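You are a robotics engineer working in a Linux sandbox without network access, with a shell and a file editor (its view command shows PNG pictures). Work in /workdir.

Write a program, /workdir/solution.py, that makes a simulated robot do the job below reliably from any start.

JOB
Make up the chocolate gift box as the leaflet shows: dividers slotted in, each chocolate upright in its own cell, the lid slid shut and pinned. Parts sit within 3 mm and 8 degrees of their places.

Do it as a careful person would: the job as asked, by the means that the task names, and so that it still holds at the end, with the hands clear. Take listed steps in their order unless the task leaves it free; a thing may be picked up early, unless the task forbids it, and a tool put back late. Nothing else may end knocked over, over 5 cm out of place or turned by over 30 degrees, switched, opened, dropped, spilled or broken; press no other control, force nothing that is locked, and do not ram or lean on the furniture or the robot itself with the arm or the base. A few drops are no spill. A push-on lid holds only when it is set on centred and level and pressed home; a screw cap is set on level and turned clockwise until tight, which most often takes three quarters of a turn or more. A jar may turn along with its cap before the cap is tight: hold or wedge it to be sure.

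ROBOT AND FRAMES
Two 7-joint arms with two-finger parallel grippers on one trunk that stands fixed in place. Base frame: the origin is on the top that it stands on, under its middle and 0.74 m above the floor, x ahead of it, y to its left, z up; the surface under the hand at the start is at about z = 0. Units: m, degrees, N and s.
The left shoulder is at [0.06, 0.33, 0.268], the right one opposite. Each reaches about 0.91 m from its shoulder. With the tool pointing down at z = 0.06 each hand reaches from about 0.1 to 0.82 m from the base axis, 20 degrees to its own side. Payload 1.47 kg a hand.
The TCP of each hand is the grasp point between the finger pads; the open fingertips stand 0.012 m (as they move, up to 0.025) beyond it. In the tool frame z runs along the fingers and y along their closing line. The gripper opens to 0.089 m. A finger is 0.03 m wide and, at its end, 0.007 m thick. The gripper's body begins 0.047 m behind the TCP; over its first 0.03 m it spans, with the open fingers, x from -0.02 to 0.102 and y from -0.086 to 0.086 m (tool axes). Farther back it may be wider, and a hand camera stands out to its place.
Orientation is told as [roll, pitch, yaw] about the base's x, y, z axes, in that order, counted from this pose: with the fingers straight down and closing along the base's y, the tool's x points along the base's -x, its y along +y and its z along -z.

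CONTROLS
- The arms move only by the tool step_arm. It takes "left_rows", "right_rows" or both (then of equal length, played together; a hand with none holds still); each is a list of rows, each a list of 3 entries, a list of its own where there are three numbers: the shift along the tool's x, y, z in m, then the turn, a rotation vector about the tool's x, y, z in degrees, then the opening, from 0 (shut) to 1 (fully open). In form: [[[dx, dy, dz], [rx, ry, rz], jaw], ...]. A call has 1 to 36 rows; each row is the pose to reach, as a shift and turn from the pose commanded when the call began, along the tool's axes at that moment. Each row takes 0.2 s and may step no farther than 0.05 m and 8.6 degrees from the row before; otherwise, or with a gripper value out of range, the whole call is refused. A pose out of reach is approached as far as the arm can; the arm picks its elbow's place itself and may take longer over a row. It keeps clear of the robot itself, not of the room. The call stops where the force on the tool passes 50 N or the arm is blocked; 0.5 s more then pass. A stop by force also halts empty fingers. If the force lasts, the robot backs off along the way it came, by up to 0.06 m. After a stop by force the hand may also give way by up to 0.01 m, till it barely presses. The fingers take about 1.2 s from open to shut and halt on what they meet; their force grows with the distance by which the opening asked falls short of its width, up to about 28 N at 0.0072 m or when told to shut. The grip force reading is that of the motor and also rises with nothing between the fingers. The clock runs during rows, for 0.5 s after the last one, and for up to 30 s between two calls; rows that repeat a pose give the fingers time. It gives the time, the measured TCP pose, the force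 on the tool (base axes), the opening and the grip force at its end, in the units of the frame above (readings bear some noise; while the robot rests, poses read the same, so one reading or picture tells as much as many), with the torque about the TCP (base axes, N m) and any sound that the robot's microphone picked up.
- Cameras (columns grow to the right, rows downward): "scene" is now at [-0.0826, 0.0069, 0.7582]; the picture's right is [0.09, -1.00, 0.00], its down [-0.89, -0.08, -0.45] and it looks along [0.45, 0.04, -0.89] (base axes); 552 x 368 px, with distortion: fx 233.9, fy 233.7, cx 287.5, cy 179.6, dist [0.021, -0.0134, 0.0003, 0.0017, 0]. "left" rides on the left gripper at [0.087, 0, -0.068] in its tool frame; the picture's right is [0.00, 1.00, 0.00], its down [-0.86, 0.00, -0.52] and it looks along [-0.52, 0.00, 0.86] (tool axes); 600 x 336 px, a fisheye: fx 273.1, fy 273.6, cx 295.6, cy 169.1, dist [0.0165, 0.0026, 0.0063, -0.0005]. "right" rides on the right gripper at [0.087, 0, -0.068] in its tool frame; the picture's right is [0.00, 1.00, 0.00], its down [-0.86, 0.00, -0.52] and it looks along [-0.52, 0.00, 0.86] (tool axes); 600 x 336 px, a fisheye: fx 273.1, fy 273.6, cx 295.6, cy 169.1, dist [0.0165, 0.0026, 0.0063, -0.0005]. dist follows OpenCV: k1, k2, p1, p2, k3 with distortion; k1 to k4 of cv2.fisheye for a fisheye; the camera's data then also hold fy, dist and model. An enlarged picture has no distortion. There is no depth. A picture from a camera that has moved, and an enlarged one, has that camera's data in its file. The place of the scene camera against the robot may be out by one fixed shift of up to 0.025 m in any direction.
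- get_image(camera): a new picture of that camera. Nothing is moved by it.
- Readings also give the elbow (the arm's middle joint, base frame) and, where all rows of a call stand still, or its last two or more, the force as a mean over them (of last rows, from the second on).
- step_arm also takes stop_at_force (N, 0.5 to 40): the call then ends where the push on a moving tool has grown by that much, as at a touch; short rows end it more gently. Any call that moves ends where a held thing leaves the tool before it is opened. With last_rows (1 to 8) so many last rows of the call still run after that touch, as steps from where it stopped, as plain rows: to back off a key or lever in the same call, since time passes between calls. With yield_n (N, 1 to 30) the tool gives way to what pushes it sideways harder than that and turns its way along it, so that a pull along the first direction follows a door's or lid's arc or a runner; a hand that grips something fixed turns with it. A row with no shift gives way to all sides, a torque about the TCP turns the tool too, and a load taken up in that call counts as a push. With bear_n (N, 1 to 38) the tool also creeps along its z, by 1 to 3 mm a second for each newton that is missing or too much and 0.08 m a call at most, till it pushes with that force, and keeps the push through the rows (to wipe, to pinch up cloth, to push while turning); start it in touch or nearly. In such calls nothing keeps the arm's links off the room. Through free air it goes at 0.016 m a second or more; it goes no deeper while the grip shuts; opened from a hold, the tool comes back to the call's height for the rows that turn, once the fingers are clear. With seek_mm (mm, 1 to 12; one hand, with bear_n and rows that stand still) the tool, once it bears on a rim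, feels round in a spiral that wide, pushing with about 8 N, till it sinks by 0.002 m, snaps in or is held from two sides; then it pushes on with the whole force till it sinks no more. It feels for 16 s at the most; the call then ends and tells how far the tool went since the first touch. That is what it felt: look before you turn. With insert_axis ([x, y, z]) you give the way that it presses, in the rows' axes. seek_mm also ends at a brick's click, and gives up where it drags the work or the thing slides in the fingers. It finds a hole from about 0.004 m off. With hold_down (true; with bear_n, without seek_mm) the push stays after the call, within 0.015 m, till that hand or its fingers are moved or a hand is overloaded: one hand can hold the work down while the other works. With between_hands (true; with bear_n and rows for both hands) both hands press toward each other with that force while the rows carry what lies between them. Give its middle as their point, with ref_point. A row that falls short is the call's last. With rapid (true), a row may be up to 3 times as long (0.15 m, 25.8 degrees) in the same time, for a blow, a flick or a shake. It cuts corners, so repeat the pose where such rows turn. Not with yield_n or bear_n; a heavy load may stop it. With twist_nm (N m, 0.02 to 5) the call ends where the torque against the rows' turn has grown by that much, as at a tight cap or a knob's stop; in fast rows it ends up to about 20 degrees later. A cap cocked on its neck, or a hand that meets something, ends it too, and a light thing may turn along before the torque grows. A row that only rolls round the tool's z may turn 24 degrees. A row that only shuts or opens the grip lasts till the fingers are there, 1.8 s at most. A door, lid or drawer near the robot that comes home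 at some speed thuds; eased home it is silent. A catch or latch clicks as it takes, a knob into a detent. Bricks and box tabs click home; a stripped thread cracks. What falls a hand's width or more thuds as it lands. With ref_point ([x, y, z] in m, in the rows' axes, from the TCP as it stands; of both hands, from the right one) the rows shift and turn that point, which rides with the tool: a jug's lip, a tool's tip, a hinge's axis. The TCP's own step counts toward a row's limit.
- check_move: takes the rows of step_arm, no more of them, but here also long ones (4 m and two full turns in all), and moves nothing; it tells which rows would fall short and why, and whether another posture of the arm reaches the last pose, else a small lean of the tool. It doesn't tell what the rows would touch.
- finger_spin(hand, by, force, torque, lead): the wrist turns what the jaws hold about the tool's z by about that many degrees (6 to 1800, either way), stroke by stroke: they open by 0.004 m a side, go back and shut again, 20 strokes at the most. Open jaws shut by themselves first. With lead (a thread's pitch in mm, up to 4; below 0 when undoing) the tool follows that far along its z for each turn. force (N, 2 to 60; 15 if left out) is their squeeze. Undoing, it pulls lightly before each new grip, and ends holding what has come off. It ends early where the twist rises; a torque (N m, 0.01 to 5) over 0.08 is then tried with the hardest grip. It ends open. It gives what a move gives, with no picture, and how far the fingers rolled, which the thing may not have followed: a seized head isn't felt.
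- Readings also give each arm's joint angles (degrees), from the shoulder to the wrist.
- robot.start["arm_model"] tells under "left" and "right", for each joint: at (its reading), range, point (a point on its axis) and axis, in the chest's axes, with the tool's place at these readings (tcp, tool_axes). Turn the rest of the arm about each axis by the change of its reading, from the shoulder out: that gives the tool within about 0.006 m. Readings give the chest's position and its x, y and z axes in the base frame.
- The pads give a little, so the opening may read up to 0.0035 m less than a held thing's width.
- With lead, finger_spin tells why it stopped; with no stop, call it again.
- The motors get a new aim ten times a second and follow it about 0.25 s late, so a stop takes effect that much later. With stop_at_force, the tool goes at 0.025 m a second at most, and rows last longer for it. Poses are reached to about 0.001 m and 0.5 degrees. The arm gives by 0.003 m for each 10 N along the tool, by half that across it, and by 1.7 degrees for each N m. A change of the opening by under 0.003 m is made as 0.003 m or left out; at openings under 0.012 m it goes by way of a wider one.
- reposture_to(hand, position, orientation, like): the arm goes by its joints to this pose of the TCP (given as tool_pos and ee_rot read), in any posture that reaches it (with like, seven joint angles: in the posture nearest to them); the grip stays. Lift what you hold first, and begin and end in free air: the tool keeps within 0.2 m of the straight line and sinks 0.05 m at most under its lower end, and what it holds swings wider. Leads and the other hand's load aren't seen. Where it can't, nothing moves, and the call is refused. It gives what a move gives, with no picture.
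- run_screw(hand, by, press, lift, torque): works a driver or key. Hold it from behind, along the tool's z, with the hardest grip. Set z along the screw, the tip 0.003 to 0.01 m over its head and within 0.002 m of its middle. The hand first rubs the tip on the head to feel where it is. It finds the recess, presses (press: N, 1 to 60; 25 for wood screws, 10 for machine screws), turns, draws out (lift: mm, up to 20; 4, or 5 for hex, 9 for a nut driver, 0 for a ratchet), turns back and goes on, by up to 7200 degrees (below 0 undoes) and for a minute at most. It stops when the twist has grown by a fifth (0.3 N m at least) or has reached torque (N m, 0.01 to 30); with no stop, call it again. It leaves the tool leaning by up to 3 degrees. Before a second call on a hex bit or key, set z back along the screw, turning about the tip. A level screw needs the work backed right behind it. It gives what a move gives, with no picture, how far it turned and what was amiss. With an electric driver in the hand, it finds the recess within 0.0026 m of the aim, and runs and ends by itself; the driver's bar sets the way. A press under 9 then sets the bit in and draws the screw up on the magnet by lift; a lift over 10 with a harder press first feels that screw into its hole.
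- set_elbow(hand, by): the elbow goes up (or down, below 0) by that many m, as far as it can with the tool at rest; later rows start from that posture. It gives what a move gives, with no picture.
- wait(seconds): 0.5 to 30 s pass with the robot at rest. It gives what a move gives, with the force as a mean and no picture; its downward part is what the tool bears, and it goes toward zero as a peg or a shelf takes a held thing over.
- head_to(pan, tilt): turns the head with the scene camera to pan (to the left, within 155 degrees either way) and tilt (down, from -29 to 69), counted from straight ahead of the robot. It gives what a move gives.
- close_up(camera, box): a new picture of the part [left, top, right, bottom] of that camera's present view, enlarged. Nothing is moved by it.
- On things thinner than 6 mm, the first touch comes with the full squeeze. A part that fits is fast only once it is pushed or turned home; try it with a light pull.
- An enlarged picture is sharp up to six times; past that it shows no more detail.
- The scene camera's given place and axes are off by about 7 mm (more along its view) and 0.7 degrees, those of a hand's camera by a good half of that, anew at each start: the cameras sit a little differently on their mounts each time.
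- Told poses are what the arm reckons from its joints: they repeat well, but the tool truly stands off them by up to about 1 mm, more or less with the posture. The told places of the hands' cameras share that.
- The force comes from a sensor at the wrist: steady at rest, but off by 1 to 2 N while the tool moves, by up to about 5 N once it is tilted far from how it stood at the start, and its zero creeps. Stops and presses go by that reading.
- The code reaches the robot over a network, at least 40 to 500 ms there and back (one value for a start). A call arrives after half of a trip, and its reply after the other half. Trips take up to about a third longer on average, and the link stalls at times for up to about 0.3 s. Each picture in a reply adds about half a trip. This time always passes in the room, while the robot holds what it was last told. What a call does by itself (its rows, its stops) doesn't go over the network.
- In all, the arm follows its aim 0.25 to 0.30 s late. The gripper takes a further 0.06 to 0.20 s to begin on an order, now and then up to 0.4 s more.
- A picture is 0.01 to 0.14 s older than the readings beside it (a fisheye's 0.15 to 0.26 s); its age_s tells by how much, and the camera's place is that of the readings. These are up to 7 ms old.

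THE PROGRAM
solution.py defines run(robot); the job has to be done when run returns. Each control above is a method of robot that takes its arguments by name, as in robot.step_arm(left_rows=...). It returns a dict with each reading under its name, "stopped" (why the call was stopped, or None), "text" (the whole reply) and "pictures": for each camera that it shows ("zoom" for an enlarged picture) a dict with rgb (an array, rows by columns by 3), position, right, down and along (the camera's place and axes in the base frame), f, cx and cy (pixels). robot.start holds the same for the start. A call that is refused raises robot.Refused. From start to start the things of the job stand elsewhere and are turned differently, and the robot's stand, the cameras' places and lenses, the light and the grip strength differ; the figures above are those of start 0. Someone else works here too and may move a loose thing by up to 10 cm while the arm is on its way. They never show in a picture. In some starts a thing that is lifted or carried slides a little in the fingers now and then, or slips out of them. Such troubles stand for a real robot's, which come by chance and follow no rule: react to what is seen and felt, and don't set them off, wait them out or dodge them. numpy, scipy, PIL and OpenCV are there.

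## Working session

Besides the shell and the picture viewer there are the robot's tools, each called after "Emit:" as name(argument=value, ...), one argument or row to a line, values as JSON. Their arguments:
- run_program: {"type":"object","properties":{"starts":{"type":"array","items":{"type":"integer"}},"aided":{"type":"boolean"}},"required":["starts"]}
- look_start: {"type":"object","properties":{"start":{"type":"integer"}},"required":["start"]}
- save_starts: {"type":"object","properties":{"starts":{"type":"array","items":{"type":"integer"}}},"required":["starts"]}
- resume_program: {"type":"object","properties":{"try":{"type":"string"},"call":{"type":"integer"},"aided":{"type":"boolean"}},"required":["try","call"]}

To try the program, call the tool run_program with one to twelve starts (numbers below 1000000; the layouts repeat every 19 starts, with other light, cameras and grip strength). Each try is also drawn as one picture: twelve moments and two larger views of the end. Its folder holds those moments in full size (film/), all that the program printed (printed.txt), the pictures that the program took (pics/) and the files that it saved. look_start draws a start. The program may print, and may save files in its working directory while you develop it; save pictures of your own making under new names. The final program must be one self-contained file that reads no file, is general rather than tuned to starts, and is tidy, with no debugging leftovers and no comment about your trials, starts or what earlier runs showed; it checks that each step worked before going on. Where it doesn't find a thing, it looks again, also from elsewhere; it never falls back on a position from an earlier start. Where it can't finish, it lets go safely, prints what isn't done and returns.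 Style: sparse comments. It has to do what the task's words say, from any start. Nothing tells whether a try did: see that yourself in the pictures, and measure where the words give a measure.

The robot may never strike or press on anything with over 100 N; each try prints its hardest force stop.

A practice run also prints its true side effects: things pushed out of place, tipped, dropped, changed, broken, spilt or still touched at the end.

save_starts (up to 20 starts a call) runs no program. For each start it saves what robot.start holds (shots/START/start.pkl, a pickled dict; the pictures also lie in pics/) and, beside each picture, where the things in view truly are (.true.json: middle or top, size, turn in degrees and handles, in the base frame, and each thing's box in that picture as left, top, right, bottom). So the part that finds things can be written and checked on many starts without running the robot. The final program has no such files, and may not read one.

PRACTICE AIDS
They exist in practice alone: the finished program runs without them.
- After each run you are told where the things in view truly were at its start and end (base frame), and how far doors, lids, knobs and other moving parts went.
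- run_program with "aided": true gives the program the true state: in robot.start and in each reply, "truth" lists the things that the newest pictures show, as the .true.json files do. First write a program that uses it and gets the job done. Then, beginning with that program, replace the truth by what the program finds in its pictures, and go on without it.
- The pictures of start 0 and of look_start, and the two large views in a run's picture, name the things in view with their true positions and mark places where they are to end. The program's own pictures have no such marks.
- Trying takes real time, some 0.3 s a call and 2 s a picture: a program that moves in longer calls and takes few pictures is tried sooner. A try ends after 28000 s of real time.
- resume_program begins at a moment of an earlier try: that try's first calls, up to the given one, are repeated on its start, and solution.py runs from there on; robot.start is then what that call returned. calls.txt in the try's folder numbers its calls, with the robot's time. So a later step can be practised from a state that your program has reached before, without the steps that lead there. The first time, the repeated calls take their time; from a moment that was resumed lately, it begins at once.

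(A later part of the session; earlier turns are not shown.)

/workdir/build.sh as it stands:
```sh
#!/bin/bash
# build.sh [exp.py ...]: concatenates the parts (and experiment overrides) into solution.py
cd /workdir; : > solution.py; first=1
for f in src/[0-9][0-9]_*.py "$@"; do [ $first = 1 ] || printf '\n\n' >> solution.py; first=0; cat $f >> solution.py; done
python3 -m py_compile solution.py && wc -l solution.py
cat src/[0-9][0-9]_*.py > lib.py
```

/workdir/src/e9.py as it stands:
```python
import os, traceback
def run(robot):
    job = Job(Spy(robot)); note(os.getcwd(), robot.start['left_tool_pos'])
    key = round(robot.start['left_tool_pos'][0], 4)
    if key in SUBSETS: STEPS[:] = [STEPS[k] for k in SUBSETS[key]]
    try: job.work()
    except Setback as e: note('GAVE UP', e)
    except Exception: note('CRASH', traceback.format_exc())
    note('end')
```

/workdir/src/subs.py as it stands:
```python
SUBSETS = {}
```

View /workdir/tmp/a.png

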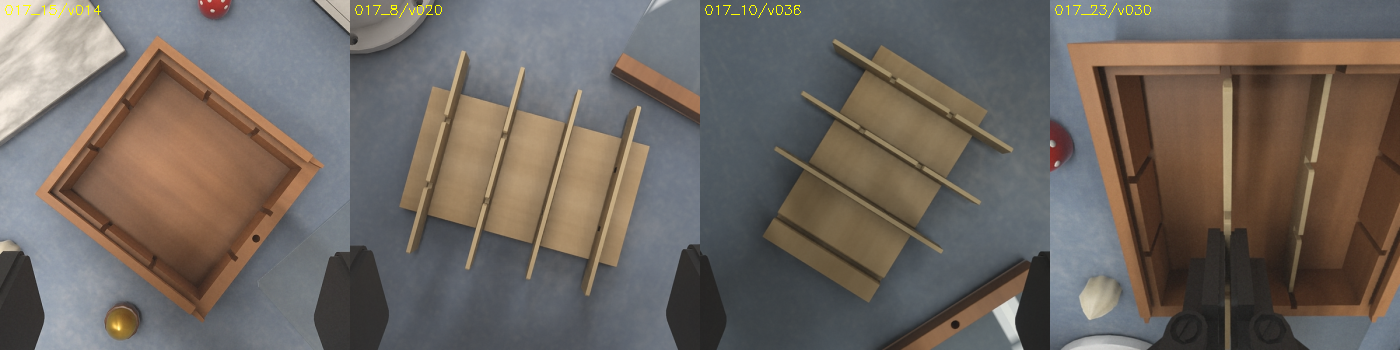

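```bash
cd /workdir && wc -l src/* && cat subs.py ed.py
```

```text
  120 src/10_head.py
  141 src/15_shapes.py
   93 src/17_things.py
  174 src/20_arm.py
  183 src/30_vision.py
   86 src/35_round.py
  199 src/40_plan.py
  183 src/50_find.py
  115 src/60_handle.py
  307 src/70_job.py
   30 src/base0.py
   39 src/dbg0.py
   27 src/e1.py
   39 src/e2.py
   32 src/e3.py
   17 src/e4.py
   27 src/e5.py
    8 src/e6.py
   13 src/e7.py
   20 src/e8.py
    9 src/e9.py
    1 src/subs.py
 1863 total
# subs.py start:steps ... -> src/subs.py (which steps to run on which start) and build
import sys,pickle,os
d={round(pickle.load(open(f"shots/{a.split(':')[0]}/start.pkl",'rb'))['left_tool_pos'][0],4):eval('['+a.split(':')[1]+']') for a in sys.argv[1:]}
open('src/subs.py','w').write(f'SUBSETS = {d}\n'); os.system('./build.sh src/dbg0.py src/subs.py src/e9.py')
def sub(f,*pairs):
    f='/workdir/src/'+f; s=open(f).read()
    for a,b in zip(pairs[::2],pairs[1::2]):
        assert s.count(a)==1,(s.count(a),a); s=s.replace(a,b)
    open(f,'w').write(s)
def span(f,a,b,new):
    f='/workdir/src/'+f; s=open(f).read(); i=s.index(a); j=s.index(b,i) if b else len(s); open(f,'w').write(s[:i]+new+s[j:])
```

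```bash
cd /workdir && cat src/10_head.py src/15_shapes.py src/17_things.py
```

```text
"""Makes up the chocolate gift box: dividers, nine chocolates, sliding lid and lock pin.

Lengths are in metres and angles in degrees; a pose is a 4 x 4 matrix.
"""
import contextlib
import functools
import itertools
import math

import cv2
import numpy as np
from scipy import ndimage
from scipy.optimize import least_squares
from scipy.spatial.transform import Rotation

MM = 0.001
X, Y, Z = np.eye(3)


class Setback(Exception):
    """A step did not work; it may be tried again."""


class NoWay(Setback):
    """A hand cannot get to where it is wanted."""


# ---------------------------------------------------------------- geometry

def unit(v):
    v = np.asarray(v, float)
    return v / np.maximum(np.linalg.norm(v, axis=-1, keepdims=True), 1e-12)


def norm(v):
    return np.linalg.norm(v, axis=-1)


def wrap(angle, period=360):
    return (angle + period / 2) % period - period / 2


def heading(v):
    return np.degrees(np.arctan2(v[..., 1], v[..., 0]))


def toward(angle):
    return np.array([math.cos(math.radians(angle)), math.sin(math.radians(angle)), 0.0])


def angle_between(a, b):
    return math.degrees(math.acos(np.clip(unit(a) @ unit(b), -1, 1)))


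def rot(vector):
    return Rotation.from_rotvec(vector, degrees=True).as_matrix()


def rotvec(matrix):
    return Rotation.from_matrix(matrix).as_rotvec(degrees=True)


def upright_along(axis):
    """Axes whose z is the given one."""
    return rot(angle_between(Z, axis) * toward(heading(axis) + 90))


def pose(position=(0, 0, 0), axes=None):
    T = np.eye(4)
    T[:3, 3] = position
    if axes is not None:
        T[:3, :3] = axes
    return T


def flat_pose(x, y, yaw, z=0.0):
    return pose((x, y, z), rot(yaw * Z))


def inv(T):
    return pose(-T[:3, :3].T @ T[:3, 3], T[:3, :3].T)


def apply(T, points):
    return np.asarray(points) @ T[:3, :3].T + T[:3, 3]


def shifted(T, by):
    return pose(by) @ T


def turned(T, vector, about):
    return pose(about) @ pose(axes=rot(vector)) @ pose(-np.asarray(about)) @ T


def nudged(T, delta):
    """T moved by a shift and a rotation vector, both in its own axes."""
    return T @ pose(delta[:3], rot(delta[3:6]))


def offset(A, B):
    D = inv(A) @ B
    return np.r_[D[:3, 3], rotvec(D[:3, :3])]


def between(A, B, step=0.04, turn=8.0):
    """Poses on the straight way from A (left out) to B."""
    d = offset(A, B)
    n = max(1, math.ceil(norm(d[:3]) / step), math.ceil(norm(d[3:]) / turn))
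    return [nudged(A, d * (k + 1) / n) for k in range(n)]


def tool_axes(yaw, lean=0.0):
    """Fingers down, the camera on the side opposite to heading yaw; a positive lean raises the camera."""
    return rot(yaw * Z) @ rot(lean * Y) @ np.diag([-1.0, 1.0, -1.0])


def block(xs, ys, zs):
    """An axis-parallel block as its low and high corner, from ranges in mm."""
    return np.array([sorted(xs), sorted(ys), sorted(zs)], float).T * MM
# ---------------------------------------------------------------- shapes

def blocked(points, eye, blocks):
    """Which of the points are hidden from the eye by one of the blocks."""
    sight = (eye - points)[:, None]
    sight = np.where(abs(sight) < 1e-9, 1e-9, sight)
    a = (blocks[:, 0] + 0.15 * MM - points[:, None]) / sight
    b = (blocks[:, 1] - 0.15 * MM - points[:, None]) / sight
    enter, leave = np.minimum(a, b).max(2), np.maximum(a, b).min(2)
    return ((leave > np.maximum(enter, 0)) & (enter < 1)).any(1)


class Solid:
    """A shape made of blocks, with points and directions along its edges."""

    def __init__(self, blocks, spacing=2.5 * MM):
        self.blocks = np.array(blocks)
        self.hulls = [np.array(list(itertools.product(*part.T))) for part in self.blocks]
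        points, directions = [], []
        for part, hull in zip(self.blocks, self.hulls):
            for along, u, v in ((X, Y, Z), (Y, Z, X), (Z, X, Y)):
                length = (part[1] - part[0]) @ along
                count = max(3, round(length / np.sum(spacing * along)))
                run = np.outer((np.arange(count) + 0.5) / count * length, along)
                edge = (hull[hull @ along == part[0] @ along][:, None] + run).reshape(-1, 3)
                around = edge[:, None, None] + 0.05 * MM * np.array([u + v, u - v, v - u, -u - v])[:, None]
                filled = ((around > self.blocks[:, 0]) & (around < self.blocks[:, 1])).all(3).any(2)
                points.append(edge[filled.sum(1) % 2 == 1])
                directions.append(np.tile(along, (len(points[-1]), 1)))
        self.points, self.directions = np.concatenate(points), np.concatenate(directions)

    def edges(self, eye):
        """Points and directions on the edges that the eye sees."""
        seen = ~blocked(self.points, eye, self.blocks)
        return self.points[seen], self.directions[seen]


class Lathe:
    """A shape that is round about its z axis, from pairs of height and radius in mm."""

    def __init__(self, *profile):
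        self.z, self.r = np.array(profile).T * MM
        circle = rot(np.arange(0, 360, 12)[:, None] * Z) @ X
        self.rings = self.r[:, None, None] * circle + self.z[:, None, None] * Z
        self.points = self.rings.reshape(-1, 3)
        self.hulls = np.split(self.points, len(circle) * (1 + np.flatnonzero(np.diff(self.z) == 0)))
        self.blocks = np.array([(hull.min(0), hull.max(0)) for hull in self.hulls]) * (0.85, 0.85, 1)
        self.radius = self.r.max()

    def extent(self, cosine):
        """How far the shape reaches in directions at this cosine to its axis."""
        cosine = np.clip(cosine, -1, 1)[..., None]
        return (self.z * cosine + self.r * np.sqrt(1 - cosine ** 2)).max(-1)

    def edges(self, eye):
        """Points and directions on the outline, and on the rim of a flat end that faces the eye."""
        camera = inv(pose(eye, upright_along(-eye)))

        def flat(points):
            local = apply(camera, points)
            return np.float32(local[:, :2] / local[:, 2:] * norm(eye) / MM)

        outlines = [hull[cv2.convexHull(flat(hull), returnPoints=False)[:, 0]] for hull in self.hulls]
        rims = [self.rings[k] for k, sign in ((0, -1), (-1, 1)) if self.r[k] > 8 * MM and sign * unit(eye - self.z[k] * Z)[2] > 0.2]
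        points, directions = [], []
        for loop in outlines + rims:
            sides = np.roll(loop, -1, 0) - loop
            run = np.r_[0, np.cumsum(norm(flat(loop + sides) - flat(loop)))]
            part, k = np.modf(np.interp(np.arange(0, run[-1] - 0.1, 1.2), run, np.arange(len(run))))
            k = k.astype(int)
            along = loop[k] + part[:, None] * sides[k]
            covers = [flat(other) for other in outlines if other is not loop and len(outlines) > 1]
            free = [all(cv2.pointPolygonTest(cover, p, False) < 0 for cover in covers) for p in flat(along)]
            points.append(along[free])
            directions.append(unit(sides[k][free]))
        return np.concatenate(points), np.concatenate(directions)


def box_shape():
    blocks = [block((-80, 80), (-75.5, 75.5), (0, 5.1)),
              block((-80, -73.2), (-75.5, 75.5), (41.6, 45.8)), block((-80, -76.5), (-75.5, 75.5), (36.9, 41.6))]
    for s in (-1, 1):
        blocks += [block((-80, 80), (s * 68.05, s * 75.5), (5.1, 36.9)),
                   block((s * 72.5, s * 80), (-68.05, 68.05), (5.1, 36.9)),
                   block((-76.5, 68), (s * 71.2, s * 75.5), (36.9, 41.6)),
                   block((68, 80), (s * 72.3, s * 75.5), (36.9, 41.6)),
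                   block((-73.2, 68), (s * 68.65, s * 75.5), (41.6, 45.8))]
        blocks += [block(xs, (s * 64.55, s * 68.05), (5.1, 36.9)) for xs in ((-72.5, -25.5), (-21.5, 21.5), (25.5, 72.5))]
        blocks += [block((s * 69.05, s * 72.5), ys, (5.1, 36.9)) for ys in ((-64.55, -24), (-20, 20), (24, 64.55))]
    return Solid(blocks)


class Board(Solid):
    """A divider with chamfered corners; its two notches open upward (up = 1) or downward (-1)."""

    def __init__(self, half, notch, up):
        top = 9.85
        spans = ((-half, -notch - 2.1), (2.1 - notch, notch - 2.1), (notch + 2.1, half))
        super().__init__([block((-half, half), (-1.5, 1.5), (0, -up * top))] + [block(xs, (-1.5, 1.5), (0, up * top)) for xs in spans])
        end = [(half - 1, -top), (half, 1 - top), (half, top - 1), (half - 1, top), (notch + 3.1, top), (notch + 2.1, top - 1),
               (notch + 2.1, -0.6), (notch - 2.1, -0.6), (notch - 2.1, top - 1), (notch - 3.1, top)]
        corners = np.array([(s * x, 0, up * z) for s in (1, -1) for x, z in end[::s]])[::up] * MM
        sides = np.roll(corners, -1, 0) - corners
        faces = np.cross(Y, unit(sides))
        marks = []
        for corner, side, face, face_before in zip(corners, sides, faces, np.roll(faces, 1, 0)):
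            marks += [(corner + y * Y, Y, face, face_before) for y in np.linspace(-0.8, 0.8, 5) * MM]
            marks += [(corner + run * unit(side) + s * 1.5 * MM * Y, unit(side), face, s * Y)
                      for s in (-1, 1) for run in np.arange(2 * MM, norm(side), 4 * MM)]
        self.marks = np.array(marks).swapaxes(0, 1)

    def edges(self, eye):
        points, directions, *faces = self.marks
        seen = (np.array(faces) * unit(eye - points)).sum(2).max(0) > 0
        seen &= ~blocked(points + 1.5 * MM * unit(eye - points), eye, self.blocks)
        return points[seen], directions[seen]


def fingertip(gap):
    """How far the fingertips stand beyond the TCP at this opening."""
    return math.sqrt(0.055 ** 2 - (gap / 2 - 0.0089) ** 2) - 0.03


def hand_blocks(gap):
    tip, g = fingertip(gap) / MM, gap / MM
    blocks = [block((-24, 24), (-46, 46), (-44, -77)), block((-34, 34), (-46, 46), (-77, -150)),
              block((-50, -30), (-18, 18), (-75, -110)), block((72, 103), (-14, 14), (-57, -92))]
    for s in (-1, 1):
        blocks += [block((-15, 15), (s * g / 2, s * (g / 2 + 7)), (tip, tip - 42)),
                   block((-9, 9), (s * (g / 2 + 7), s * (g / 2 + 14)), (tip - 7.5, tip - 42)),
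                   block((-14, 14), (s * g / 2, s * (g / 2 + 30)), (tip - 42, tip - 56)),
                   block((-9, 9), (s * 20, s * (49 + 0.38 * g)), (tip - 56, -77))]
    return np.array(blocks)


@functools.cache
def hand_points(gap):
    """Points on the outside of the fingers, and of the rest of the hand."""
    blocks = hand_blocks(gap)
    slim = blocks[:, 1, 2] > 0
    return Solid(blocks[slim], 7 * MM).points, Solid(blocks[~slim], 20 * MM).points[::2]
# ---------------------------------------------------------------- the things

# Hue, saturation and lightness, once the table has been made its usual blue.
COLOURS = {
    "table": ((-180, -90), (0.06, 9), (-9, 9)),
    "glass": ((-150, -131), (0.06, 9), (-9, 9)),
    "pale": ((-180, 180), (0, 0.075), (-0.45, 9)),
    "cream": ((35, 110), (0.065, 0.2), (-0.4, 9)),
    "red": ((-25, 14), (0.3, 9), (-9, 9)),
    "bark": ((-90, 60), (0.03, 0.35), (-9, -0.6)),
    "brown": ((14, 45), (0.12, 0.7), (-9, -0.1)),
    "wood": ((28, 57), (0.2, 0.75), (-9, 9)),
    "tan": ((55, 88), (0.16, 0.5), (-9, 9)),
    "gold": ((63, 90), (0.5, 9), (-9, 9)),
    "green": ((90, 135), (0.22, 9), (-9, 9)),
}


class Kind:
    """A kind of thing. Its looks from above, at height z, are patches of colour that stand out from their rims."""

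    def __init__(self, name, shape, z, *patches):
        self.name, self.shape, self.z, self.patches = name, shape, z * MM, patches
        self.colours = patches[0][0] if patches else None


class Thing:
    def __init__(self, kind, T):
        self.kind, self.shape, self.T = kind, kind.shape, T

    @property
    def middle(self):
        return apply(self.T, (self.shape.points.min(0) + self.shape.points.max(0)) / 2)

    @property
    def tilt(self):
        return angle_between(self.T[:3, 2], Z)


def patch(colours, xs, ys, rim=0, weight=1.0):
    return colours, block(xs, ys, (0, 0))[:, :2], rim * MM, weight


# A chocolate's origin is this far above its foot, the pin's is in its head.
WAIST = 12 * MM


def chocolate(name, colours, *profile):
    return Kind(name, Lathe(*(np.array(profile) - (WAIST / MM, 0))), 16, patch(colours, (-12, 12), (-12, 12), 14))


def plain(name, colours, x, y, z):
    return Kind(name, Solid([block((-x, x), (-y, y), (0, z))]), z, patch(colours, (-x, x), (-y, y), 10))


# The box's x points to the side where the lid goes in, its y to the back row.
FLOOR, LEDGE, PIN_X = 5.1 * MM, 36.9 * MM, 74.3 * MM
BOX = Kind("box", box_shape(), 44, patch("wood", (-80, 80), (-75.5, 75.5), 10))
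BAR = Kind("lid's bar", Solid([block((68.75, 79.85), (-70.8, 70.8), (3, 18))]), 15)
LID = Kind("lid", Solid([*BAR.shape.blocks, block((-75.5, 79.85), (-71, 71), (0, 3))]), 15,
           patch("wood", (68.75, 79.85), (-71, 71), 8), patch("glass", (-75, 65), (-71, 71), 20, 0.3))
SHUT_BOX = Kind("box", Solid([*BOX.shape.blocks, *BAR.shape.blocks + LEDGE * Z]), 44,
                patch("wood brown cream pale", (-80, 80), (-75.5, 75.5), 10))
LONG = Kind("long divider", Board(71.95, 23.5, 1), 3, patch("tan", (-72, 72), (-10, 10), 6))
SHORT = Kind("short divider", Board(67.45, 22, -1), 3, patch("tan", (-67.5, 67.5), (-10, 10), 6))
PIN = Kind("pin", Lathe((-41, 0.6), (-36.8, 2.35), (-12.7, 2.35), (-12.7, 4.9), (-6.7, 4.9), (-6.7, 8.8), (1.2, 9),
                        (4.6, 7.6), (6.8, 5.2)), 12, patch("red", (-7, 7), (-7, 7), 7))
TOADSTOOL = chocolate("toadstool", "red", (0, 13.5), (1, 14), (13.4, 13.9), (19.1, 12.7), (24.7, 8.8), (27, 2.8))
MOSS = chocolate("moss", "green", (0, 10.2), (4.9, 13.8), (15.3, 14.1), (21.9, 11.6), (26, 4.5))
SNOWDROP = chocolate("snowdrop", "cream", (0, 14.1), (12.1, 14.1), (20.2, 9), (28, 1))
ACORN = chocolate("acorn", "gold brown bark", (0, 9.8), (3.5, 14.1), (12.2, 14.5), (20.4, 11.5), (25.8, 6.6), (29, 1.1))
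STUMP = chocolate("stump", "bark brown wood tan", (0, 14.6), (23.5, 12.9), (24, 12.4))
DIVIDERS = LONG, SHORT
SMALL = PIN, TOADSTOOL, MOSS, SNOWDROP, ACORN, STUMP
RACK = plain("rack", "tan", 45, 81, 15.6)
RACK_FULL = plain("rack with dividers", "tan", 76, 81, 29)
SLAB = plain("slab", "pale", 85, 85, 12)
HOLDER = Kind("pin holder", Lathe((0, 24), (34, 24)), 32, patch("tan", (-20, 20), (-20, 20), 14))
LEAFLET = Kind("leaflet", Solid([block((0.64 * z, 195), (-212, 212), (z, z + 10)) for z in range(0, 260, 10)], 1.0), 0,
               patch("pale cream", (0, 20), (-210, 210)), patch("table", (-20, 0), (-210, 210)),
               patch("table", (0, 20), (215, 240), weight=0.4), patch("table", (0, 20), (-215, -240), weight=0.4))
MAST = Kind("mast", Solid([block((-65, 48), (-52, 52), (0, 62)), block((-60, 81), (-30, 30), (0, 112)),
                           block((-120, 25), (-25, 25), (0, 900))], 1.0), 0)
ARM_BASE = Kind("arm base", Lathe((0, 52), (340, 52)), 0)
ARM_FOOT = Kind("arm foot", Lathe((0, 64), (12, 64)), 0)

DIVIDER_Z = FLOOR + 9.8 * MM
ROWS = {1: (TOADSTOOL, STUMP, SNOWDROP), 0: (SNOWDROP, ACORN, MOSS), -1: (MOSS, TOADSTOOL, STUMP)}
# The leaflet's steps: each part, and its place in the box's frame.
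STEPS = [(LONG, flat_pose(0, y, 0, DIVIDER_Z)) for y in (0.022, -0.022)]
STEPS += [(SHORT, flat_pose(x, 0, 90, DIVIDER_Z)) for x in (-0.0235, 0.0235)]
STEPS += [(ROWS[j][i + 1], pose((0.047 * i, 0.044 * j, FLOOR + WAIST))) for j in ROWS for i in (-1, 1, 0)]
STEPS += [(LID, pose((0, 0, LEDGE))), (PIN, pose((PIN_X, 0, LEDGE + 30.7 * MM)))]
```

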